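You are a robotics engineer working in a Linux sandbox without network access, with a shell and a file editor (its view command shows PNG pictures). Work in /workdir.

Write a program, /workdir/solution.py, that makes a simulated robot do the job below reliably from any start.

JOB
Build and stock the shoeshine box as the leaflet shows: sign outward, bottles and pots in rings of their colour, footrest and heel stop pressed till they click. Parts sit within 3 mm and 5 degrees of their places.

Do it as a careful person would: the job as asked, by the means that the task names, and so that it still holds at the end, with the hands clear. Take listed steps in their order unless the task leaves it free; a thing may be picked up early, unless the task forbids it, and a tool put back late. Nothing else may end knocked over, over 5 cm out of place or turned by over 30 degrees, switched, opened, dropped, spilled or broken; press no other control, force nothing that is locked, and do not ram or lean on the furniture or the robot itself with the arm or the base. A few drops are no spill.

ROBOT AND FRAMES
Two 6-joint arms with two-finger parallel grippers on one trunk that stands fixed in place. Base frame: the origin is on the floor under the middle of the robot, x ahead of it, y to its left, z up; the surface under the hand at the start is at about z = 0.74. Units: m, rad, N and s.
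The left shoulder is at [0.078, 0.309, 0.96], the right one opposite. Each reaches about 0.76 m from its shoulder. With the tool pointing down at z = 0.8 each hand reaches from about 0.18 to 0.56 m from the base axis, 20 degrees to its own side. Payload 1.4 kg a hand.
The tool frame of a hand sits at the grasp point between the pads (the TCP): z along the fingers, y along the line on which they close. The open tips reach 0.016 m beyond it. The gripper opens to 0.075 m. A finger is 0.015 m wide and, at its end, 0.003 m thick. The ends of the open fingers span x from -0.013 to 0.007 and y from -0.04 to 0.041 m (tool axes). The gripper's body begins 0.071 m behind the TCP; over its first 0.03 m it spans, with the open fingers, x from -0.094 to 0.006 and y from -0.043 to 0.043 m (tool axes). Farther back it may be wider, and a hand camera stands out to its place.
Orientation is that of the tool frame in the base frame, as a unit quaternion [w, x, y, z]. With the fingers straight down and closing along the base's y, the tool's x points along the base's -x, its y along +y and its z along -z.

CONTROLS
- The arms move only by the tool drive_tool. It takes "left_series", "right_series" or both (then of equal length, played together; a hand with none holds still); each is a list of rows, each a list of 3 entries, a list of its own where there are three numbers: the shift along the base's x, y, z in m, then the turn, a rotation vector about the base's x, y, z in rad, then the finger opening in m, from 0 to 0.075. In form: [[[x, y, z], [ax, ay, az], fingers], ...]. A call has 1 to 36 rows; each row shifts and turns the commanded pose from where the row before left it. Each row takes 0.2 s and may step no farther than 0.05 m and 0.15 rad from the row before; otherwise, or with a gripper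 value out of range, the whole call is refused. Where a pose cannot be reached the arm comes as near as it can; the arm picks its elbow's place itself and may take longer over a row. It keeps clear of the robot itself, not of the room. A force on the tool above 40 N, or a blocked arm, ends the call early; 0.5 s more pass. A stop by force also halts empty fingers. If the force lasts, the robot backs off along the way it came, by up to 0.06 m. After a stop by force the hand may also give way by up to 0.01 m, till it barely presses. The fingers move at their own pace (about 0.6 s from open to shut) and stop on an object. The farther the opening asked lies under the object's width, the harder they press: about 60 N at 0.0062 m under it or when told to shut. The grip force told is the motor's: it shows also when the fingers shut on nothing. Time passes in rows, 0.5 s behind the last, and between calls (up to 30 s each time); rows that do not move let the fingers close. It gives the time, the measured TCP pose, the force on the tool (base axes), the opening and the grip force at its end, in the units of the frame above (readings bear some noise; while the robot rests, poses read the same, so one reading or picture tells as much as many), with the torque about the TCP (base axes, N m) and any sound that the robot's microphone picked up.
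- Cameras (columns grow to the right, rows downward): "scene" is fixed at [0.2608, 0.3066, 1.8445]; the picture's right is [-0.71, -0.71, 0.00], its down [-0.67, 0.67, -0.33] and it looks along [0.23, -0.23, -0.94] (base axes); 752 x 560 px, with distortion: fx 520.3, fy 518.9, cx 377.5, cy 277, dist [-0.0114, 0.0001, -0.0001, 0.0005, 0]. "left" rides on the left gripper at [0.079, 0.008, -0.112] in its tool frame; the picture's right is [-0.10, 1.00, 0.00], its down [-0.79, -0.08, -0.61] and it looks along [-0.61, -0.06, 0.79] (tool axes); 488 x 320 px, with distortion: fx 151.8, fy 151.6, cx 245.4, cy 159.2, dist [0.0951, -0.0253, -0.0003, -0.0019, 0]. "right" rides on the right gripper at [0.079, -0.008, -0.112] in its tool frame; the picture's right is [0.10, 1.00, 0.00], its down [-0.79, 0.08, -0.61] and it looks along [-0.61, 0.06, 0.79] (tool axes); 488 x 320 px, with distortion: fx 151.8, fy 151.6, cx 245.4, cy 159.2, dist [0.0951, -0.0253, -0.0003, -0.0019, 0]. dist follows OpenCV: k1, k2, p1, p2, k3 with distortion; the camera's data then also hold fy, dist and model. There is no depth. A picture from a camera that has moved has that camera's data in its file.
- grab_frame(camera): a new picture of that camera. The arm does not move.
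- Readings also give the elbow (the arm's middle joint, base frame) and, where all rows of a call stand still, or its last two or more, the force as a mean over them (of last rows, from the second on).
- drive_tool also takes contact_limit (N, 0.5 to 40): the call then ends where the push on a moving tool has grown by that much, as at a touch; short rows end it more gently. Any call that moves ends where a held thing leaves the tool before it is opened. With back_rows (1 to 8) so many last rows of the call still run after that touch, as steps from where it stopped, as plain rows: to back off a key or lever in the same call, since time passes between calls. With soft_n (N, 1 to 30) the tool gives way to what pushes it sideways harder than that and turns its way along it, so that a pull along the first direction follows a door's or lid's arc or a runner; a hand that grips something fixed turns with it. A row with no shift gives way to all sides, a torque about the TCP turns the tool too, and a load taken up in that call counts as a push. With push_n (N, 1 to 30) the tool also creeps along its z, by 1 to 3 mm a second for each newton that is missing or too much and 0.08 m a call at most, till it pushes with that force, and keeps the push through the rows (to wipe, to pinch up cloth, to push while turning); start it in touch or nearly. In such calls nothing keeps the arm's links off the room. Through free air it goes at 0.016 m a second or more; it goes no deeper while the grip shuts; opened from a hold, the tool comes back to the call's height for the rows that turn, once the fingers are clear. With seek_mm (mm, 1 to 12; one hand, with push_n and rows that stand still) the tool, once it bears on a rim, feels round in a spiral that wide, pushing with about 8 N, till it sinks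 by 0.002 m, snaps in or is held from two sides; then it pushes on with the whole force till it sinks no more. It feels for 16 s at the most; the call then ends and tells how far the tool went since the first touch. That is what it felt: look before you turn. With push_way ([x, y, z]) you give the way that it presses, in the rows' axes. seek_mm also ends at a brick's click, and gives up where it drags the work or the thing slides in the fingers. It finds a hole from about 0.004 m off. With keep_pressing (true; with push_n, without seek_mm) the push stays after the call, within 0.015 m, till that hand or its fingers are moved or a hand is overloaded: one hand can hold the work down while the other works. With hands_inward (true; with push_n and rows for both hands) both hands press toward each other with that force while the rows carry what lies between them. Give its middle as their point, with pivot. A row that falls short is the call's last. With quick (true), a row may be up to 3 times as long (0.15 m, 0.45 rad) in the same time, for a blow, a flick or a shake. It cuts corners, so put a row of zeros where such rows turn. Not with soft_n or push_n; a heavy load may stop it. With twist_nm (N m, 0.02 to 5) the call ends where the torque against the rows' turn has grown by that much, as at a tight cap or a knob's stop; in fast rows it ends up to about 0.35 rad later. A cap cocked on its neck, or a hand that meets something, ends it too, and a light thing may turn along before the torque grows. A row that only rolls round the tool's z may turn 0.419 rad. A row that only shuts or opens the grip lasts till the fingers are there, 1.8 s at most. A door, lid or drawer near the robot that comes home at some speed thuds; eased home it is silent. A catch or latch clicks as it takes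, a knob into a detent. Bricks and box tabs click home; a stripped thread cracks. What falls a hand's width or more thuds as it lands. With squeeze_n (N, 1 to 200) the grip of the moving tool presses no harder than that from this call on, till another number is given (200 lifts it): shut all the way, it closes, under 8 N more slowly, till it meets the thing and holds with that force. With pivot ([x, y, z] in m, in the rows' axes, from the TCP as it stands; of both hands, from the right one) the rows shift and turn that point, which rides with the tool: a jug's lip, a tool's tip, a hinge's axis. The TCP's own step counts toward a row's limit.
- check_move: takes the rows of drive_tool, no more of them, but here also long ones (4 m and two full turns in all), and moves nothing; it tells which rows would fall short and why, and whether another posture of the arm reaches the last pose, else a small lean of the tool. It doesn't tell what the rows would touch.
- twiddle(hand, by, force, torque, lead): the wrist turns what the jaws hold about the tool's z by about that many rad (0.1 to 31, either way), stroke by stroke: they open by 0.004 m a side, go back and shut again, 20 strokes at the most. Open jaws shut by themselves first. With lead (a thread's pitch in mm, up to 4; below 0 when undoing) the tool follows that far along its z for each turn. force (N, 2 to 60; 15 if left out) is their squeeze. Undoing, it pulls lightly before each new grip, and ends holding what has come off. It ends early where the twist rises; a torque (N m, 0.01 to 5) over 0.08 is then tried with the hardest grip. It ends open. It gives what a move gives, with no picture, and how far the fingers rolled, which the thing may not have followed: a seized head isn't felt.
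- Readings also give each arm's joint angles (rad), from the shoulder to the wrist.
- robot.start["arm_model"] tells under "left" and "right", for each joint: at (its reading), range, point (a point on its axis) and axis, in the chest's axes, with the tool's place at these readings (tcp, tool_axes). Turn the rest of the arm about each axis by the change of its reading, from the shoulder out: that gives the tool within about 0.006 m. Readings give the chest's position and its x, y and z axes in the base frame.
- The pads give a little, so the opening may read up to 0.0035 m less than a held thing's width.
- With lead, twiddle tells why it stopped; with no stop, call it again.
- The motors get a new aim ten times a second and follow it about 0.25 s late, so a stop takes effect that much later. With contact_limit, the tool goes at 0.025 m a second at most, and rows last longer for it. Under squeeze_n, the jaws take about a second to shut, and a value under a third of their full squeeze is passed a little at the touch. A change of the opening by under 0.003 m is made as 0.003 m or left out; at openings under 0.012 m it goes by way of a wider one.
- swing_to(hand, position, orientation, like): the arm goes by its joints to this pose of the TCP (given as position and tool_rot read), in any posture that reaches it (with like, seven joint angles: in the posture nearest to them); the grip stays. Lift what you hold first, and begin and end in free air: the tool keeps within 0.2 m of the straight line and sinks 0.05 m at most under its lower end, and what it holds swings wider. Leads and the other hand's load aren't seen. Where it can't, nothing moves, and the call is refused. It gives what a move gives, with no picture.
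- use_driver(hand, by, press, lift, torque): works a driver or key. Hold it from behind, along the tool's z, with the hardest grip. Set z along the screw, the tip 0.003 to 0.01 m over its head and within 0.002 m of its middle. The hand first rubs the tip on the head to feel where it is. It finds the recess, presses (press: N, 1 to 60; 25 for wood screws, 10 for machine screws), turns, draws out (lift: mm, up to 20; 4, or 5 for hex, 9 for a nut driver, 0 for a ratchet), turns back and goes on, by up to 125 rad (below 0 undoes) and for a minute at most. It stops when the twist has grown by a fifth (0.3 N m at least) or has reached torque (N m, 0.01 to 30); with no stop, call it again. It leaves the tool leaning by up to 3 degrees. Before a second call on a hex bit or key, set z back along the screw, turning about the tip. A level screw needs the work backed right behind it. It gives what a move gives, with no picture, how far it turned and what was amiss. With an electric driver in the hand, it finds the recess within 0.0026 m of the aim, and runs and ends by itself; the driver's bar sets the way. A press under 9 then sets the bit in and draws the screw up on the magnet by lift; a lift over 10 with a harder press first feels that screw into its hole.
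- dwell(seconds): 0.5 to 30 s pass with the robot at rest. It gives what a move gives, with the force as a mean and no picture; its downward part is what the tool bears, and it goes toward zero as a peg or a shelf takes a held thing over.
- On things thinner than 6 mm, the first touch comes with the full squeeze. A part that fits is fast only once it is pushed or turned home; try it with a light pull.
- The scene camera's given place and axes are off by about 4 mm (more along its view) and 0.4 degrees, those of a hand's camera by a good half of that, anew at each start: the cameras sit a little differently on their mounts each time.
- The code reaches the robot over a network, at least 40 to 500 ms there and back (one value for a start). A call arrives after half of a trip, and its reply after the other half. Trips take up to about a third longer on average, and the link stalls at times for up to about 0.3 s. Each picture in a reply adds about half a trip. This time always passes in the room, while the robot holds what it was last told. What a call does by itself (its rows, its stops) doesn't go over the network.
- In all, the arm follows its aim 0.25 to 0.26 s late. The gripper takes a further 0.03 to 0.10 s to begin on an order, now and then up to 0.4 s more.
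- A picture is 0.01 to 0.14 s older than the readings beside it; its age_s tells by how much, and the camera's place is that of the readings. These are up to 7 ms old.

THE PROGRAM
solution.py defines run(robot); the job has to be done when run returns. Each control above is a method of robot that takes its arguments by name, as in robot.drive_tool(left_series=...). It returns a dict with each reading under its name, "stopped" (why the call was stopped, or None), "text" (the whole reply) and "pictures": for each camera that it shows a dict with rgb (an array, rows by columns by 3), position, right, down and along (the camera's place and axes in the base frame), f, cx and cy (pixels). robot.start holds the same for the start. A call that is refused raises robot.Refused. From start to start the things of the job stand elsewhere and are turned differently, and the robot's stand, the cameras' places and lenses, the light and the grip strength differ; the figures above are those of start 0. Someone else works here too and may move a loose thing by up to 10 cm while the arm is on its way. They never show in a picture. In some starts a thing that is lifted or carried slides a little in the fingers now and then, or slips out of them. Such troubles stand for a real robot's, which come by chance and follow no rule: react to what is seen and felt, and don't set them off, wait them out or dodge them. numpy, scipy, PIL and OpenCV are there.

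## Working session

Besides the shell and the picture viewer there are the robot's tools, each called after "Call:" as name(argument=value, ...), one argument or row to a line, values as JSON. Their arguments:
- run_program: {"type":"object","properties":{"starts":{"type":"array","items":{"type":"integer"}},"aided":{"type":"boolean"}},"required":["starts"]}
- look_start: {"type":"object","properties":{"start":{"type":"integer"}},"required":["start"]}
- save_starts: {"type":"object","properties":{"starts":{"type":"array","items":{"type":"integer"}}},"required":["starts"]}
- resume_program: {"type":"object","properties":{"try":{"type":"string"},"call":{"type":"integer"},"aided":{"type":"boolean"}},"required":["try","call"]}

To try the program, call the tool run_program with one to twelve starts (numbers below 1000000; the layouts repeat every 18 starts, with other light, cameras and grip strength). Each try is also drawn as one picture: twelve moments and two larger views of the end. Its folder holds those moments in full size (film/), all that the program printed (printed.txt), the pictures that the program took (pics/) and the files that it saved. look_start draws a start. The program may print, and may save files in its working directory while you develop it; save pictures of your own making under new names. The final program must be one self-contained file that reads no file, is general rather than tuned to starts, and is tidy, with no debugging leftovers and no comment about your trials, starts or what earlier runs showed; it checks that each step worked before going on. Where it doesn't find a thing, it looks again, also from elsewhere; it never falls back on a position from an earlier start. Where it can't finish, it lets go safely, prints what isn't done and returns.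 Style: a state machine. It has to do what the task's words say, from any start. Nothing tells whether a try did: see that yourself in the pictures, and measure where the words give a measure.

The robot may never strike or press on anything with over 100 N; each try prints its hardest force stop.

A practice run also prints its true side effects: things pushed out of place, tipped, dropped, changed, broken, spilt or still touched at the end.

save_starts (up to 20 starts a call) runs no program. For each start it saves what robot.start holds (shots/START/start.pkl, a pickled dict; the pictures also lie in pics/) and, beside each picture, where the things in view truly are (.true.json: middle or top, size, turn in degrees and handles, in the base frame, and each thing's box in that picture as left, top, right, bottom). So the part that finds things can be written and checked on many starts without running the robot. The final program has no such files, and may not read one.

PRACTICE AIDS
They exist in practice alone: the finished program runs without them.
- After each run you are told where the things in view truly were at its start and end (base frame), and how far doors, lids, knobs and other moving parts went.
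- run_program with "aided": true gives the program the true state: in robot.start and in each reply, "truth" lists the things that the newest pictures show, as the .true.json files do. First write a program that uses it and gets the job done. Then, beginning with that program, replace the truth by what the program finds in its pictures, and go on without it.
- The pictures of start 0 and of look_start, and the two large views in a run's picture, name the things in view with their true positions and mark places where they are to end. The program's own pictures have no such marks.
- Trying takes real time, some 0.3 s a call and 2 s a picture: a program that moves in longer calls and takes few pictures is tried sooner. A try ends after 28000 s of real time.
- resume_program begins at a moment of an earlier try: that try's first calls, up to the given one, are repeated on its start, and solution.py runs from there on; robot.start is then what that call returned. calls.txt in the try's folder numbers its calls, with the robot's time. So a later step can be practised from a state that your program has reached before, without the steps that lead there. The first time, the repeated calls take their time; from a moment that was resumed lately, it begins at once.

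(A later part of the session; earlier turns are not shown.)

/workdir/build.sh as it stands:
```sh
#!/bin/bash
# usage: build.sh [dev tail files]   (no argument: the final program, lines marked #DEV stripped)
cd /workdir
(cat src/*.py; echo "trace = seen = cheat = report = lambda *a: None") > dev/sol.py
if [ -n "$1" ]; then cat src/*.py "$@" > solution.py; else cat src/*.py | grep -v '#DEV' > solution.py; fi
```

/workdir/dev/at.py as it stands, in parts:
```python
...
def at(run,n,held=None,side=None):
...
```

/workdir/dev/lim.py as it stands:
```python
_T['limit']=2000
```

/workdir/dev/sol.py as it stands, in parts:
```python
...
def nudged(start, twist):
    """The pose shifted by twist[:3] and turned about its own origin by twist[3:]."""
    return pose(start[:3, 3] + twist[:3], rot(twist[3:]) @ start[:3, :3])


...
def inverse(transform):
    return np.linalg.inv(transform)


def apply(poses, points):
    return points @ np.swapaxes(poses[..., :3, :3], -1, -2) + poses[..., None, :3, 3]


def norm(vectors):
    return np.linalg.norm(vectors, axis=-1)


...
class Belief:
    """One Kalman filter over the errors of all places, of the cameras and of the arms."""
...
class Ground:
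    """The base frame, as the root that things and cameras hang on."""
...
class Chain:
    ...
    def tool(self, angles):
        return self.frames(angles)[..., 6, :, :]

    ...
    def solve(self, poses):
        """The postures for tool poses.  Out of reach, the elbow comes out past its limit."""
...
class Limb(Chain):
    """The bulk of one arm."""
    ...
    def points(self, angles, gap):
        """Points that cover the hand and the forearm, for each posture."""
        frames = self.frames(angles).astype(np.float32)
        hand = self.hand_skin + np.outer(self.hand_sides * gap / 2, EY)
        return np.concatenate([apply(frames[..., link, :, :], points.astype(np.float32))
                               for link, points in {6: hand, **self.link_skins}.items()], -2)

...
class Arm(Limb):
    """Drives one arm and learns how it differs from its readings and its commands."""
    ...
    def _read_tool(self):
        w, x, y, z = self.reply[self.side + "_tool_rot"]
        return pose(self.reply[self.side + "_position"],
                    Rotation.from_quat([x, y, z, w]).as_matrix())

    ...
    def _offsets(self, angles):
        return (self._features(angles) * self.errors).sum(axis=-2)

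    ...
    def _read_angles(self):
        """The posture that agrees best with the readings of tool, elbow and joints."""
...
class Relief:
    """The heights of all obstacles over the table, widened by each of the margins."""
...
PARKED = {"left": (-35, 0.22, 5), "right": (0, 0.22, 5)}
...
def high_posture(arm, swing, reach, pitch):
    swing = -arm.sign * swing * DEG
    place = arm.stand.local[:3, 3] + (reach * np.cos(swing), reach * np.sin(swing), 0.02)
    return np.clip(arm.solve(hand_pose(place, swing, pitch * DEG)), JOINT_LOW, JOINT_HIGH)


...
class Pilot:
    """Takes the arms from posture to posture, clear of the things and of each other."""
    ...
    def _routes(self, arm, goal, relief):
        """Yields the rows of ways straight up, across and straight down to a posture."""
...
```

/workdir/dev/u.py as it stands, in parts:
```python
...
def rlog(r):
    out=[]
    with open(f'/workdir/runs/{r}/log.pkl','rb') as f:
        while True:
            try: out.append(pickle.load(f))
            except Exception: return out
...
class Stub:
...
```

View /workdir/start0/pics/000_scene.png

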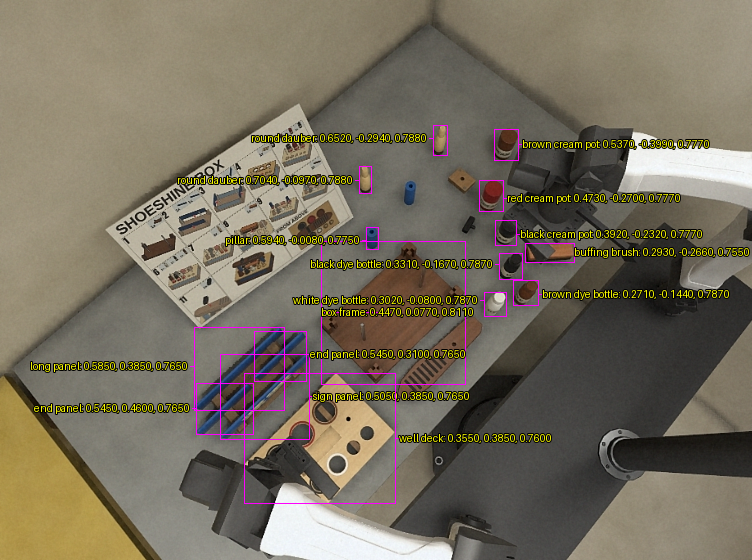

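```bash
cd /workdir/dev && cat rec.py u.py t.sh jm.py; ls ../runs | tail -20
```

```text
# ---- dev wrapper
import pickle as _pickle, time as _time, traceback as _tb
_real_run = run
_T = {}
def _fmt(a):
    if isinstance(a, (float, np.floating)): return '%.2f' % a
    if isinstance(a, (np.ndarray, list)) and len(a) and not isinstance(a[0], str): return '[' + ' '.join('%.*f' % (1 if abs(np.asarray(a, float)).max() > 1.5 else 2, x) for x in np.ravel(a)) + ']'
    return str(a)
def trace(*a):
    r = _T['r']; r.put(('trace', {}, dict(n=r.n, a=a[:3]))) if a[0] == '==' else 0; _T['f'].write('%d %.0fs ' % (r.n, r.t) + ' '.join(_fmt(x) for x in a) + '\n'); _T['f'].flush()
_TN = {'box frame': 'frame', 'well deck': 'deck', 'buffing brush': 'brush', 'round dauber': 'dauber'}
def _true(th):
    c = [t for t in _T['r'].truth if th.name.startswith(_TN.get(t['name'], t['name'].replace(' dye', '').replace(' cream', '')))]
    t = min(c, key=lambda t: norm(t['centre'] - th.middle), default=None)
    return t if t and norm(t['centre'] - th.middle) < 0.03 else None
def report(job):
    g = job.things[job.step.guide if job.hop.final else 'frame']; a, b = _true(job.thing), _true(g)
    sd = np.sqrt(np.diag(job.world.belief.doubt(job.thing.against(g))))[:3] / MM
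    f = job.world.views[-1].fits.get(job.thing)
    o = 'sd' + _fmt(sd) + (' fit %.2f' % f.support if f else ' nofit')
    if a and b: o += ' err' + _fmt((job.thing.middle - g.middle - a['centre'] + b['centre']) / MM + 1e-9) + ' tilt %s' % a['tilt']
    return o
def cheat(job):
    t = _true(job.frame)
    if t and job.frame.pose[:2, 0] @ [np.cos(t['yaw'] * DEG), np.sin(t['yaw'] * DEG)] < 0:
        trace('CHEAT flip'); job.world.turn_round(job.frame)
def seen(world, view, arm):
    _T['r'].put(('belief', {}, dict(n=_T['r'].n, cam=view.pose, side=arm and arm.side, things={t.name: t.pose for t in world.known()}, table=world.table, stands=[a.stand.local for a in world.arms],
        arms=[(a.posture, a.gap, a.camera.local, a.errors.copy(), a.band.copy()) for a in world.arms],
        fits={t.name: (f.pose, f.support, f.fill, f.shown, f.moved) for t, f in view.fits.items() if f})))
    bad = ['%s %s%.2f/%.2f/%.2f' % (t.name, 'moved ' * int(f.moved), f.support, f.fill, f.shown) for t, f in view.fits.items() if f and (f.moved or not f.good and (f.shown > .5 or t.parent in world.arms))]
    if bad: trace('   view', arm and arm.side, ', '.join(bad))
def _enc(a): return ('#arm', a.side) if isinstance(a, Arm) else ('#thing', a.name) if isinstance(a, Thing) else ('#ground', 0) if isinstance(a, Ground) else a
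def _wrap(name):
    f = getattr(World, name)
    def g(self, *a, **kw):
        top = not _T.get('depth'); _T['depth'] = _T.get('depth', 0) + 1
        if top: _T['r'].put(('op', {}, dict(name=name, args=[_enc(x) for x in a], kw={k: _enc(x) for k, x in kw.items()})))
        try: return f(self, *a, **kw)
        finally: _T['depth'] -= 1
    setattr(World, name, g)
for _n in 'forget look confirm find_again find_all take leave lose turn_round pin write_off'.split():
    if hasattr(World, _n): _wrap(_n)
class _Rec:
    def __init__(s, robot):
        s._r = robot; s.Refused = robot.Refused; s.start = robot.start; s.truth = robot.start.get('truth', []); s.t = 0
        s.f = open('log.pkl', 'wb'); s.n = 0; s.put(('start', {}, robot.start))
    def put(s, e):
        if e[0] == 'grab_frame': e = (e[0], e[1], {**e[2], 'n': s.n, 'pictures': {k: {**p, 'rgb': None} for k, p in e[2]['pictures'].items()}})
        _pickle.dump(e, s.f); s.f.flush()
    def __getattr__(s, name):
        def call(**kw):
            r = getattr(s._r, name)(**kw); s.n += 1; s.put((name, kw, r)); s.t = r.get('time_s', s.t)
            if name == 'grab_frame': s.truth = r.get('truth', [])
            else:
                x = [l for l in r['text'].split('\n') if l.strip() and not l.startswith(('left_', 'right_', 'chest', 'time_s', 'left joints', 'right joints', 'stops so far'))]
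                if x: trace('   text', ' / '.join(x)[:200])
            if s.t > _T.get('limit', 2500): raise SystemError('dev time limit')
            return r
        return call
def run(robot):
    r = _T['r'] = _Rec(robot); _T['f'] = open('trace.txt', 'w'); t = _time.time(); c = _time.process_time()
    try: _real_run(r)
    except Exception: print('limit' if r.t > _T['limit'] else _tb.format_exc()[-700:])
    print('calls', r.n, 'real %.0f cpu %.0f' % (_time.time() - t, _time.process_time() - c))
import pickle, numpy as np, cv2, json, sys, time
np.set_printoptions(precision=2,suppress=True,linewidth=170)
def rlog(r):
    out=[]
    with open(f'/workdir/runs/{r}/log.pkl','rb') as f:
        while True:
            try: out.append(pickle.load(f))
            except Exception: return out
def wr(n,im): cv2.imwrite(f'/workdir/v/{n}.png',np.ascontiguousarray(np.clip(im,0,255).astype(np.uint8)[...,::-1]))
def tile(ims,cols):
    h=max(i.shape[0] for i in ims);w=max(i.shape[1] for i in ims);rows=(len(ims)+cols-1)//cols
    M=np.zeros((rows*h,cols*w,3),np.uint8)
    for k,i in enumerate(ims): M[k//cols*h:k//cols*h+i.shape[0],k%cols*w:k%cols*w+i.shape[1]]=i
    return M
class Stub:
    def __init__(s,start): s.start=start
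def moves(L,S):
    """yields (side, chain, q0, cmds, q1, kw, reply) of each drive call"""
    r=Stub(L[0][2]); b=S.Belief(); A={h:S.Arm(r,h,b) for h in('left','right')}
    for n,kw,rep in L[1:]:
        if n!='drive_tool': continue
        for h,a in A.items():
            q0=a.angles; a.reply=rep; a.angles=a.solve(a._read_tool())
            if h+'_series' in kw:
                C=[a.command]
                for row in kw[h+'_series']: C.append(S.nudged(C[-1],np.r_[row[0],row[1]]))
                a.command=a._read_tool() if rep['stopped'] else C[-1]
                yield h,a,q0,a.solve(np.array(C)),a.angles,kw,rep
TN={'box frame':'frame','well deck':'deck','buffing brush':'brush','round dauber':'dauber','end panel':'end panel','pillar':'pillar'}
def tname(t): return TN.get(t['name'],t['name'].replace(' dye','').replace(' cream',''))
def tpose(S,t): return S.pose(np.array(t['centre'])*(1,1,0)+(0,0,t['foot_top_z'][0]))@S.turned(S.EZ,np.radians(t['yaw']))
class Replay:
    def __init__(s,L): s.start=L[0][2]; s.next=None
    def grab_frame(s,camera): return s.next
def replay(S,L,W,r):
    """yields (view, reply) for each logged picture"""
    for n,kw,rep in L[1:]:
        if n=='drive_tool':
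            for a in W.arms:
                if a.side+'_series' in kw: a.note(rep)
        elif n=='grab_frame':
            r.next=rep; yield W.look({a.side:a for a in W.arms}.get(kw['camera'])),rep
def draw(S,view,things,k=2,box=None,hide=None,robot=False):
    im=cv2.resize(view.rgb.astype(np.uint8),None,fx=k,fy=k,interpolation=cv2.INTER_CUBIC)
    for t in things:
        sh,P=(t.shape,t.pose) if hasattr(t,'shape') else t
        o=S.Outline(sh,view.eye(P)); o.keep(view.shows(o.point,sh,P,view.hiders(sh,P,hide.bodies(t)+view.robot_bodies) if hide else []))
        for u in view.project(S.apply(P,o.point)):
            x,y=np.rint((u+.5)*k-.5).astype(int)
            if 0<=y<im.shape[0] and 0<=x<im.shape[1]: im[y,x]=(0,255,0)
    if robot:
        m=cv2.resize(view.cover(view.robot_bodies).astype(np.uint8),None,fx=k,fy=k,interpolation=0); im[(m-cv2.erode(m,np.ones((3,3))))>0]=(255,0,255)
    if box is not None:
        x0,y0,x1,y1=(np.array(box)*k).astype(int); im=im[max(y0,0):y1,max(x0,0):x1]
    return im[::-1,::-1] if view.size[1]==320 else im
SURV=['006_start0']+[f'014_start{i}' for i in (19,21,22,26,27,29,31,34)]
def truth_world(S,L,cov=None):
    r=Replay(L); W=S.World(r); T={}
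    for n,kw,rep in L:
        for t in rep.get('truth',[]): T[(tname(t),)+(tuple(t['centre']) if tname(t) in('dauber','end panel','pillar') else ())]=t
    for k,t in T.items():
        th=[x for x in W.things.values() if x.name.startswith(k[0]) and not x.known][0]
        th.reset(W.ground,tpose(S,t),S.spread((.3,.3,.1),(.02,.02,.3)) if cov is None else cov); th.known=True; th.true=tpose(S,t)
    return r,W
def ortho(S,view,P,x0,x1,y0,y1,res,tick=10):
    xs=np.arange(x0,x1,res);ys=np.arange(y1,y0,-res); X=np.stack([*np.meshgrid(xs,ys),np.zeros((len(ys),len(xs)))],-1)*1e-3
    im=np.clip(S.sample(view.rgb,view.project(S.apply(P,X)),cv2.INTER_CUBIC),0,255).astype(np.uint8).copy()
    for x in np.arange(np.ceil(x0/tick)*tick,x1,tick):
        for y in np.arange(np.ceil(y0/tick)*tick,y1,tick):
            big=x%(5*tick)==0 and y%(5*tick)==0
            cv2.circle(im,(int(round((x-x0)/res)),int(round((y1-y)/res))),2 if x==y==0 else int(big),(255,0,0) if big else (0,255,0),-1)
    return im
def tw(S,run):
    L=rlog(run); r,W=truth_world(S,L)
    for v,rep in replay(S,L,W,r): pass
    return W
def load(run):
    """log with pictures loaded lazily"""
    L=rlog(run); 
    import glob,os
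    F=sorted(glob.glob(f'/workdir/runs/{run}/pics/*.png'),key=lambda f:int(os.path.basename(f).split('_')[0])); F=[f for f in F if '/000_' not in f]
    for e,f in zip([e for e in L if e[0]=='grab_frame'],F): e[2]['file']=f; assert e[1]['camera'] in os.path.basename(f)
    return L
def pic(rep,cam):
    p=rep['pictures'][cam]
    if p['rgb'] is None: p={**p,'rgb':cv2.imread(rep['file'])[...,::-1]}
    return p
class VP:
    def __init__(s,P): s.local=P
def bview(S,L,n):
    """(view, belief, reply) of the picture of call n as logged"""
    kw,rep=[(e[1],e[2]) for e in L if e[0]=='grab_frame' and e[2]['n']==n][0]
    b=[e[2] for e in L if e[0]=='belief' and e[2]['n']==n][0]
    return S.View(pic(rep,kw['camera']),VP(b['cam']),n),b,rep
_CAT={}
def cat(S):
    if not _CAT: _CAT.update(S.catalogue())
    return _CAT
class Feed:
    def __init__(s,L): s.start=L[0][2]; s.g=iter([e for e in L if e[0]=='grab_frame']); s.n=0; s.truth=[]
    def grab_frame(s,camera):
        _,kw,rep=next(s.g); assert kw['camera']==camera; s.n=rep['n']; s.truth=rep.get('truth',[]); return {**rep,'pictures':{camera:pic(rep,camera)}}
def ops(S,L):
    """replays the world operations; yields (W, feed, state, thing, op name)"""
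    r=Feed(L); W=S.World(r); st=(None,None); A={a.side:a for a in W.arms}
    dec=lambda a: {'#arm':lambda:A[a[1]],'#thing':lambda:W.things[a[1]],'#ground':lambda:W.ground}[a[0]]() if isinstance(a,tuple) and a and isinstance(a[0],str) and a[0][0]=='#' else a
    for n,kw,rep in L[1:]:
        if n=='drive_tool':
            for a in W.arms:
                if a.side+'_series' in kw: a.note(rep)
        elif n=='dwell':
            for a in W.arms: a.note(rep)
        elif n=='trace': st=rep['a'][1:]
        elif n=='op':
            try: getattr(W,rep['name'])(*map(dec,rep['args']),**{k:dec(x) for k,x in rep['kw'].items()})
            except StopIteration: return
            yield W,r,st[0],st[1],rep['name']
def true_of(S,truth,th):
    c=[t for t in truth if th.name.startswith(tname(t))]; t=min(c,key=lambda t:S.norm(t['centre']-th.middle),default=None)
    return t if t and S.norm(t['centre']-th.middle)<0.03 else None
# t.sh RUN a b [pattern] [width]
awk -v a=$2 -v b=$3 '$1>=a && $1<=b' /workdir/runs/$1/trace.txt | grep -v '==' | grep -E "${4:-.}" | sed -E 's/ sd\[[^]]*\]//; s/ [0-9]+s / /; s/([0-9]\.[0-9])[0-9]([] ])/\1\2/g' | cut -c1-${5:-130}
# joint motions of each drive call, and the held part's ends against their seats
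from u import *; import sol as S
L=rlog(sys.argv[1]); name=sys.argv[2]; a,b=[int(x) for x in sys.argv[3:5]]
r=Stub(L[0][2]); g=S.Ground(S.Belief()); A={h:S.Arm(r,h,g) for h in('left','right')}
k=0; I=lambda x:str(np.rint(np.asarray(x)*1e3).astype(int)); half=0.065 if 'end' in name else 0.113; F0=None; last=None
for n,kw,e in L[1:]:
    if n in('drive_tool','grab_frame','dwell','swing_to'): k+=1
    if n=='belief' and a<=k<=b:
        F=e['things']['frame']; F0=F if F0 is None else F0; P=S.inverse(F)@e['things'][name]; E=S.apply(P,np.array([(half,0,0),(-half,0,0)]))*1e3-(0,0,54)
        last='   %d ends %s %s lean %.1f frame %s'%(k,np.round(E[0],1),np.round(E[1],1),np.degrees(P[2,1]),np.round(S.twist_between(F0,F)[[0,1,5]]*(1e3,1e3,57),1))
    if n=='drive_tool':
        if last: print(last); last=None
        for h,arm in A.items():
            if h+'_series' in kw:
                C=[arm.command]
                for row in kw[h+'_series']: C.append(S.nudged(C[-1],np.r_[np.round(row[0],4),row[1]]))
                q0=arm.angles; arm.reply=e; arm.angles=arm._read_angles()
                arm.command=arm._read_tool() if e['stopped'] else C[-1]; Q=arm.as_read.solve(np.array(C))
                if a<=k<=b and len(C)>3: print(k,len(C)-1,'peak',I(Q[-2]-q0),'ptp',I(np.ptp(Q[2:],axis=0)),'got',I(arm.angles-q0))
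018_start5
019_start0
020_start0
020_start15
020_start3
020_start5
020_start9
021_start0
021_start1
021_start13
021_start15
021_start2
021_start3
021_start4
021_start5
021_start6
021_start8
022_start5
023_start5
024_start5
```

```bash
cd /workdir/dev && grep -h "out of reach" ../runs/021_*/trace.txt | cut -c1-230 | head -20; cat > oor.py <<'E'
# commanded joints of calls with "out of reach"
from u import *; import sol as S
import re
for run in sys.argv[1:]:
    L=rlog(run); r=Stub(L[0][2]); g=S.Ground(S.Belief()); A={h:S.Arm(r,h,g) for h in('left','right')}; k=0
    for n,kw,e in L[1:]:
        if n in('drive_tool','grab_frame','dwell','swing_to'): k+=1
        if n=='swing_to':
            arm=A[kw['hand']]; arm.command=arm._read_tool(); arm.reply=e
        if n=='drive_tool':
            for h,arm in A.items():
                if h+'_series' in kw:
                    C=[arm.command]
                    for row in kw[h+'_series']: C.append(S.nudged(C[-1],np.r_[np.round(row[0],4),row[1]]))
                    arm.reply=e; arm.command=arm._read_tool() if e['stopped'] else C[-1]
                    if 'out of reach' in e['text']:
                        Q=arm.as_read.solve(np.array(C)); print(run,k,h,len(C)-1,'min',Q.min(0),'max',Q.max(0),'end',Q[-1],'got',arm._read_angles())
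E
export OMP_NUM_THREADS=1 OPENBLAS_NUM_THREADS=1; python oor.py 021_start1 021_start3 021_start4 021_start6
```

```text
638 1201s    text right hand out of reach, approached as far as the arm can: row 7 (row 7: the arm would meet the robot's body; short by 0.005 m and 0.0 rad)
571 1103s    text left hand out of reach, approached as far as the arm can: row 6 (row 6: the arm would meet the other arm; short by 0.007 m and 0.017 rad)
591 1139s    text left hand out of reach, approached as far as the arm can: row 6 (row 6: the arm would meet the other arm; short by 0.004 m and 0.017 rad) / heard: snap
245 492s    text left hand out of reach, approached as far as the arm can: row 1 (row 1: the arm can't take that pose from this posture; short by 0.005 m and 0.0 rad)
318 693s    text right hand out of reach, approached as far as the arm can: row 5 (row 5: the arm would meet the other arm; short by 0.015 m and 0.0 rad)
321 700s    text right hand out of reach, approached as far as the arm can: row 3 (row 3: the arm would meet the other arm; short by 0.016 m and 0.017 rad)
324 707s    text right hand out of reach, approached as far as the arm can: row 3 (row 3: the arm would meet the other arm; short by 0.02 m and 0.017 rad)
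327 714s    text right hand out of reach, approached as far as the arm can: row 3 (row 3: the arm would meet the other arm; short by 0.004 m and 0.0 rad)
330 720s    text right hand out of reach, approached as far as the arm can: row 4 (row 4: the arm would meet the other arm; short by 0.023 m and 0.035 rad)
021_start1 638 right 11 min [ 0.82  0.3   0.63 -1.24 -0.06 -0.53] max [ 0.83  0.45  0.7  -1.05 -0.03 -0.51] end [ 0.82  0.43  0.69 -1.22 -0.04 -0.51] got [ 0.82  0.41  0.68 -1.18 -0.03 -0.51]
021_start3 571 left 13 min [-0.59  0.72 -0.43 -0.43 -0.2  -0.91] max [-0.58  0.84 -0.37 -0.43 -0.17 -0.9 ] end [-0.58  0.72 -0.43 -0.43 -0.17 -0.9 ] got [-0.58  0.74 -0.43 -0.43 -0.18 -0.91]
021_start3 591 left 16 min [-0.59  0.72 -0.44 -0.43 -0.2  -0.91] max [-0.58  0.88 -0.35 -0.42 -0.17 -0.9 ] end [-0.58  0.72 -0.44 -0.42 -0.17 -0.9 ] got [-0.59  0.74 -0.42 -0.43 -0.17 -0.9 ]
021_start4 245 left 11 min [-0.29  1.24 -1.14 -0.46 -0.52  1.81] max [-0.27  1.33 -0.97 -0.37 -0.5   1.83] end [-0.28  1.3  -1.08 -0.4  -0.52  1.81] got [-0.28  1.34 -1.15 -0.31 -0.52  1.8 ]
021_start6 318 right 27 min [-0.01 -0.13 -0.74 -1.35 -0.1  -0.16] max [ 0.87  1.02  0.36 -0.31  0.03 -0.03] end [-0.01 -0.11  0.34 -0.33  0.01 -0.04] got [ 0.87  1.01 -0.65 -1.3  -0.09 -0.16]
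021_start6 321 right 24 min [-0.01 -0.13 -0.73 -1.3  -0.09 -0.16] max [ 0.87  1.01  0.36 -0.31  0.03 -0.03] end [-0.01 -0.11  0.34 -0.33  0.01 -0.04] got [ 0.87  1.01 -0.66 -1.27 -0.09 -0.16]
021_start6 324 right 24 min [-0.01 -0.13 -0.76 -1.27 -0.09 -0.16] max [ 0.87  1.01  0.36 -0.31  0.03 -0.03] end [-0.01 -0.11  0.34 -0.33  0.01 -0.04] got [ 0.87  1.01 -0.69 -1.24 -0.09 -0.16]
021_start6 327 right 24 min [-0.01 -0.13 -0.77 -1.24 -0.09 -0.16] max [ 0.87  1.01  0.36 -0.31  0.03 -0.03] end [-0.01 -0.11  0.34 -0.33  0.01 -0.04] got [ 0.87  1.01 -0.69 -1.22 -0.09 -0.16]
021_start6 330 right 24 min [-0.01 -0.13 -0.76 -1.22 -0.09 -0.16] max [ 0.87  1.01  0.36 -0.31  0.03 -0.03] end [-0.01 -0.11  0.34 -0.33  0.01 -0.04] got [ 0.87  1.01 -0.7  -1.2  -0.09 -0.16]
```

```bash
cd /workdir/dev && awk '$1>=300 && $1<=340' ../runs/021_start6/trace.txt | cut -c1-150 | grep -v "text" ; cat at.py; ls ../runs/021_start6/film | head -20
```

```text
301 662s    view right black pot 0.62/0.28/1.00
301 662s == ENTER black pot
303 665s    view right black pot 0.63/0.19/0.93
303 665s entered 8.85 sd[0.74 0.72 0.52] fit 0.63 err[1.13 0.79 -1.01] tilt 1
303 665s == LOWER black pot
303 665s straighten [0.50 0.96 0.00] [0.34 -0.58 0.00] 1.09 sd[0.74 0.72 0.52] fit 0.63 err[1.13 0.79 -1.01] tilt 1
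305 669s    view right black pot 0.84/0.01/0.42
305 669s seated 4.50 sd[0.75 0.73 0.53] fit 0.84 err[1.7 1.1 -0.5] tilt 1
305 669s == LOWER black pot
305 669s straighten [0.5 1.5 0.0] [0.14 -0.39 0.01] 2.09 sd[0.75 0.73 0.53] fit 0.84 err[1.7 1.1 -0.5] tilt 1
307 671s    view right black pot 0.89/0.01/0.42
307 671s straighten [-0.56 0.01 -1.23] [-0.28 -0.26 0.00] 0.92 sd[0.75 0.72 0.53] fit 0.89 err[1.7 1.3 -0.3] tilt 2
309 674s    view right black pot 0.84/0.01/0.35
309 674s seated 2.76 sd[0.75 0.73 0.54] fit 0.84 err[1.6 1.3 -0.3] tilt 2
310 674s    view right black pot 0.83/0.01/0.35
310 674s == LOWER black pot
310 674s straighten [-0.83 -0.34 0.00] [-0.22 -0.28 0.00] 1.18 sd[2.4 2.2 0.6] fit 0.83 err[1.7 1.3 -1.2] tilt 2
312 678s    view right black pot 0.82/0.01/0.36
312 678s seated -0.14 sd[2.4 2.2 0.6] fit 0.82 err[1.45 1.03 -0.16] tilt 1
312 678s == RELEASE black pot
315 683s == CHECK black pot
315 683s watch left black pot [-0.05 0.75 -0.13 -1.12 -0.10 -0.18] 1.35
317 688s check [0.45 1.15 0.70] [-0.3 -1.6 -0.0] sd[0.76 0.94 0.66] fit 0.83 err[0.80 -0.76 -0.63] tilt 0
317 688s == CHOOSE black pot
317 688s == PREPARE black pot
317 688s == PLAN black pot
317 688s hop left True 2.43 brown pot [-2.0 1.1 68.9] 50.00
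317 688s == APPROACH brown pot
319 694s mishap the right arm fell short
319 694s == RECOVER brown pot
320 696s == CHOOSE brown pot
320 696s == PREPARE brown pot
320 696s == PLAN brown pot
320 696s hop left True 3.43 brown pot [-2.0 1.1 68.9] 50.00
320 696s == APPROACH brown pot
322 701s mishap the right arm fell short
322 701s == RECOVER brown pot
323 703s == CHOOSE brown pot
323 703s == PREPARE brown pot
323 703s == PLAN brown pot
323 703s hop left True 3.45 brown pot [-6.6 3.8 72.4] 50.00
323 703s == APPROACH brown pot
325 708s mishap the right arm fell short
325 708s == RECOVER brown pot
326 710s == CHOOSE brown pot
326 710s == PREPARE brown pot
326 710s == PLAN brown pot
326 710s hop left True 4.43 brown pot [-2.0 1.1 68.9] 50.00
326 710s == APPROACH brown pot
328 715s mishap the right arm fell short
328 715s == RECOVER brown pot
329 717s == CHOOSE brown pot
329 717s == PREPARE brown pot
329 717s == PLAN brown pot
329 717s hop left True 4.45 brown pot [-6.6 3.8 72.4] 50.00
329 717s == APPROACH brown pot
331 722s mishap the right arm fell short
331 722s == RECOVER brown pot
332 724s == CHOOSE brown pot
332 724s == PREPARE brown pot
332 724s == PLAN brown pot
332 724s hop right True 5.00 brown pot [-7.5 -4.3 71.0] 60.00
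332 724s == APPROACH brown pot
337 739s == GRASP brown pot
338 739s grasp off [-2.1 1.2 -1.1] [0.04 0.32 0.44]
340 741s grasp off [-0.89 -0.72 -0.82] [-0.23 0.04 0.17]
# world as believed at a call of a run
from u import *; import sol as S
S.trace=lambda *a: None
def at(run,n,held=None,side=None):
    L=rlog(run); b=[e for k,_,e in L if k=='belief' and e['n']<=n][-1]
    W=S.World(Stub(L[0][2])); W.table=b['table']
    for m,P in b['things'].items(): t=W.things[m]; t.local=P; t.known=True; t.home=P
    for a,P in zip(W.arms,b.get('stands',[])): a.stand.local=P
    for a,(q,gap,cl,err,band) in zip(W.arms,b['arms']):
        a.errors=err.copy(); a.angles=q-a._offsets(q); a.pose=a.tool(a.posture); a.reply={**a.reply,a.side+'_finger_gap':gap}; a.camera.local=cl
    if held: a=W.arms[side]; W.things[held].attach(a); a.held=W.things[held]
    return W
00_0s.png
01_43s.png
02_114s.png
03_175s.png
04_258s.png
05_358s.png
06_503s.png
07_693s.png
08_960s.png
09_1124s.png
10_1315s.png
11_1504s.png
```

```bash
cd /workdir/dev && export OMP_NUM_THREADS=1 OPENBLAS_NUM_THREADS=1; cd .. && ./build.sh dev/rec.py dev/lim.py && cd dev && cat > a1.py <<'E'
from at import *
from scipy.spatial import KDTree
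for run,n,side in (('021_start6',317,1),('021_start3',570,0),('021_start3',590,0)):
    W=at(run,n); P=S.Pilot(W); a=W.arms[side]; o=W.arms[1-side]
    def d(q):
        A=a.points(q,a.gap); B=o.points(o.posture,o.gap); dd,i=KDTree(B).query(A); j=dd.argmin()
        return round(dd.min()*1e3), np.round(S.apply(S.inverse(a.tool(q)),A[j])[0]*1e3), np.round(S.apply(S.inverse(o.pose),B[i[j]])[0]*1e3)
    print(run,d(a.posture))
    if n==317:
        for path in S.itertools.islice(P._routes(a,S.high_posture(a,*S.PARKED[a.side]),S.Relief(W)),3):
            print([d(q)[0] for q in path[:14]], d(path[4]))
E
python a1.py
```

```text
021_start6 (27, array([-16., -24.,  -0.]), array([ -6., -54., -56.]))
[27, 18, 7, 6, 16, 34, 60, 93, 122, 152, 184, 216, 249, 283] (16, array([-95.,  49., -56.]), array([ -20.,  -39., -192.]))
[27, 18, 7, 6, 20, 34, 55, 69, 83, 101, 118, 135, 155, 174] (20, array([-97.,  50., -68.]), array([ -25.,  -49., -241.]))
[27, 18, 7, 6, 10, 30, 53, 75, 84, 111, 148, 184, 221, 257] (10, array([-6., 27., 16.]), array([ -6., -56., -68.]))
021_start3 (12, array([ -33.,  -94., -234.]), array([-97., -48., -68.]))
021_start3 (18, array([ -32.,  -94., -234.]), array([-97., -48., -68.]))
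```

View /workdir/runs/021_start6/film/07_693s.png

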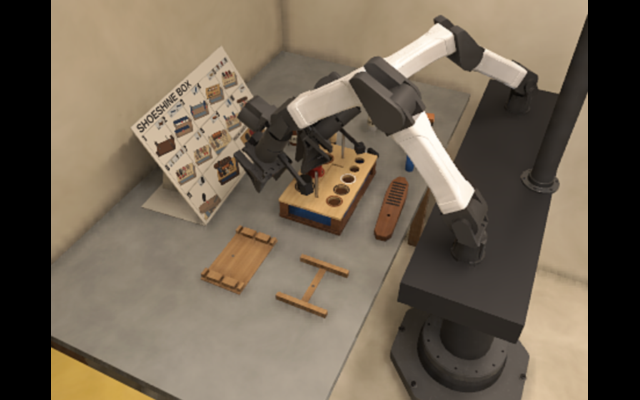

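```bash
cd /workdir/dev && export OMP_NUM_THREADS=1 OPENBLAS_NUM_THREADS=1; cat > a1.py <<'E'
from at import *
W=at('021_start1',637); a=W.arms[1]
for q in ([0.82,0.43,0.69,-1.22,-0.04,-0.51],[0.82,0.41,0.68,-1.18,-0.03,-0.51]):
    q=np.array(q); L=S.Limb(a.as_read.stand,a.sign); P=L.points(q,a.gap)
    d=np.linalg.norm(np.maximum(P[:,[0,2]]-(0.16,0.855),0),axis=1); j=d.argmin(); print(d.min()*1e3,P[j]*1e3,S.apply(S.inverse(L.tool(q)),P[j])*1e3)
    P=a.points(q+a._offsets(q),a.gap); d=np.linalg.norm(np.maximum(P[:,[0,2]]-(0.16,0.855),0),axis=1); print(' true',d.min()*1e3)
E
python a1.py; ./t.sh 021_start1 630 660 'hop|mishap|grasp|gap'; ./t.sh 021_start4 0 3000 'hop|mishap|jam|entered|seated|carry cost|check' 110 | awk '$1>300' | head -90
```

```text
6.030876636505145 [ 155.64 -139.46  861.03] [[  83.  -23. -109.]]
 true 6.439645290374774
14.579315185546893 [ 154.84 -139.45  869.58] [[  83.  -23. -109.]]
 true 15.057106018066424
634 hop right False 10.5 heel stop [-13.2 0.0 16.8] 95.00
639 mishap the right arm fell short
640 hop right False 10.6 heel stop [-13.3 0.0 18.0] 90.00
645 grasp off [0.8 0.8 -0.2] [0.5 0.2 0.1]
646 gap 37.4 40.00
658 hop right True 1.6 heel stop [-10.9 0.0 25.6] 55.00
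302 seated 0.4 fit 0.6 err[0.9 -0.9 -2.1] tilt 1
305 seated 0.4 fit 0.7 err[1.2 -0.9 -2.1] tilt 1
308 check [-0.8 1.5 -0.3] [0.5 0.6 -0.0] fit 0.8 err[1.1 -1.1 0.3] tilt 0
311 hop left True 6.0 end panel 2 [-26.5 0.0 35.0] 10.00
322 carry cost 5.05
332 entered 5.1 -2.4 fit 0.9 err[0.2 0.2 0.8] tilt 3
335 entered 7.2 7.9 fit 0.9 err[1.0 0.6 0.6] tilt 1
338 seated 9.2 fit 0.9 err[0.7 0.5 0.2] tilt 0
341 seated 1.5 fit 0.9 err[0.4 0.2 1.3] tilt 1
347 seated 1.0 fit 0.9 err[0.5 -0.1 0.9] tilt 1
350 check [-0.8 -0.7 -1.4] [-0.0 -0.0 0.0] fit 0.9 err[1.3 0.1 1.6] tilt 0
350 hop left True 3.1 end panel 1 [22.3 -0.0 33.9] 50.00
357 carry cost 1.54
371 entered 5.7 -1.8 fit 0.8 err[0.0 -0.2 -0.1] tilt 4
374 entered 7.5 7.9 fit 0.8 err[0.1 -0.3 0.0] tilt 1
377 seated 3.5 nofit err[-0.6 -0.1 -0.0] tilt 1
386 seated 0.9 nofit err[-0.8 0.1 -0.2] tilt 1
389 check [0.4 -0.2 0.0] [-0.4 -0.0 0.7] fit 0.8 err[-0.7 -0.0 -0.1] tilt 0
389 hop left True 1.2 deck [3.8 -3.9 9.8] 15.00
397 carry cost 0.77
410 entered 4.7 fit 0.9 err[0.0 -0.0 0.7] tilt 1
413 seated 41.9 fit 0.9 err[-0.4 -0.3 0.5] tilt 0
416 seated 6.2 fit 0.9 err[0.1 -0.4 0.9] tilt 0
425 seated 1.2 fit 0.9 err[-0.6 -1.6 0.9] tilt 0
428 check [0.6 -0.4 -0.5] [0.1 -0.0 -0.0] fit 0.9 err[0.3 -0.5 0.5] tilt 0
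428 hop right True 0.9 red pot [-1.9 -0.5 69.3] 40.00
437 carry cost 0.47
452 entered 8.7 fit 0.7 err[0.4 -0.3 5.0] tilt 1
454 seated 7.9 fit 0.7 err[0.4 0.2 8.0] tilt 1
458 seated 8.1 fit 0.7 err[0.0 0.2 7.0] tilt 2
461 seated 8.1 fit 0.7 err[0.4 -0.4 7.0] tilt 2
464 seated 8.3 fit 0.8 err[-0.6 -1.0 7.2] tilt 2
467 seated 8.2 fit 0.8 err[0.2 -0.4 7.1] tilt 2
467 carry cost 0.47
477 entered 9.8 fit 0.7 err[-0.9 -1.4 7.9] tilt 0
483 seated 8.1 fit 0.8 err[0.3 -0.7 8.0] tilt 1
487 seated 7.7 fit 0.8 err[0.3 -0.1 7.7] tilt 1
490 seated 7.7 fit 0.8 err[0.4 -0.2 7.7] tilt 1
493 seated 7.7 fit 0.8 err[1.4 -0.2 7.7] tilt 1
496 seated 7.6 fit 0.4 err[0.4 -0.3 7.7] tilt 1
496 carry cost 0.47
510 entered -6.9 fit 0.7 err[1.1 -0.5 7.7] tilt 2
520 entered -5.6 fit 0.6 err[1.1 -0.9 7.6] tilt 1
541 entered 10.2 fit 0.6 err[-0.7 -1.0 0.6] tilt 1
544 seated 0.2 fit 0.8 err[0.1 -0.7 0.2] tilt 0
553 seated -0.0 fit 0.8 err[0.2 -0.4 -0.0] tilt 0
558 check [-1.3 -0.5 0.3] [-0.1 0.3 0.0] fit 0.8 err[-0.1 -0.5 -0.3] tilt 0
558 hop right True 3.4 black pot [-2.2 -0.6 68.9] 50.00
569 carry cost 1.46
571 mishap stopped in row 11 (right hand): the held thing left the tool; the commanded pose is now the measure
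574 hop right True 4.4 black pot [-7.4 -2.0 72.4] 50.00
585 carry cost 1.44
593 entered 6.6 fit 0.7 err[-0.1 -0.4 0.3] tilt 1
595 seated 0.5 fit 0.8 err[0.4 -0.5 0.5] tilt 1
601 seated 0.1 fit 0.9 err[-0.5 -0.6 0.1] tilt 0
606 check [0.6 0.5 0.0] [-0.5 0.1 -0.0] fit 0.7 err[0.0 0.6 0.1] tilt 0
606 hop right True 1.7 brown pot [-4.8 1.3 74.7] 30.00
618 carry cost 0.49
626 entered 7.5 fit 0.8 err[-0.9 -0.9 0.1] tilt 0
628 seated 0.3 fit 0.8 err[-0.7 -0.6 0.0] tilt 0
632 seated 0.3 fit 0.8 err[-0.9 -0.7 0.0] tilt 1
635 check [-0.7 -0.2 0.1] [0.1 -0.1 -0.0] fit 0.8 err[-0.5 -0.2 -0.2] tilt 0
635 hop left True 0.7 brown bottle [-0.8 1.3 92.6] 30.00
648 carry cost 0.29
660 entered 8.7 fit 0.8 err[1.2 -1.1 -1.3] tilt 1
662 seated 1.5 fit 0.7 err[1.0 -0.2 -1.8] tilt 2
664 seated -1.2 fit 0.7 err[1.1 -0.5 -1.7] tilt 1
667 check [-0.4 1.5 1.6] [-0.3 -1.1 -0.0] fit 0.8 err[1.0 -0.9 -0.9] tilt 0
667 hop left True 1.3 black bottle [-0.5 1.9 92.3] 40.00
679 carry cost 0.51
687 entered 11.3 fit 0.7 err[0.6 -0.5 -1.2] tilt 0
691 seated 0.8 fit 0.8 err[1.1 -0.8 -0.6] tilt 2
693 seated -0.7 fit 0.7 err[0.4 -1.0 -1.2] tilt 2
696 check [-0.3 0.2 1.3] [-0.2 -1.2 -0.0] fit 0.8 err[0.7 -1.4 -0.8] tilt 0
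696 hop left True 0.4 white bottle [-0.3 1.0 92.8] 20.00
708 carry cost 0.22
722 entered 8.1 fit 0.6 err[-0.8 0.3 -0.1] tilt 1
726 seated 1.8 fit 0.7 err[-1.2 0.2 0.1] tilt 0
728 seated 0.1 fit 0.7 err[-0.1 0.1 -0.5] tilt 0
731 check [-0.4 0.2 -0.3] [-0.0 0.2 0.0] fit 0.7 err[0.4 0.0 0.8] tilt 0
731 hop right True 0.5 dauber 2 [-1.0 -0.3 86.8] 20.00
738 carry cost 0.38
745 entered 9.9 fit 0.7 err[-0.9 -0.9 -0.2] tilt 1
749 seated 2.8 fit 0.5 err[-1.1 -0.2 -0.3] tilt 1
751 seated -0.3 fit 0.3 err[-0.9 0.1 -0.5] tilt 0
754 check [0.0 0.6 -0.0] [0.2 0.0 0.0] fit 0.8 err[-1.0 -0.8 -0.1] tilt 0
754 hop right True 0.5 dauber 1 [-1.0 0.0 86.8] 20.00
765 carry cost 0.37
773 entered 8.3 fit 0.8 err[-1.1 -0.9 0.1] tilt 1
777 seated 3.8 fit 0.6 err[-1.1 -1.0 -0.5] tilt 0
```

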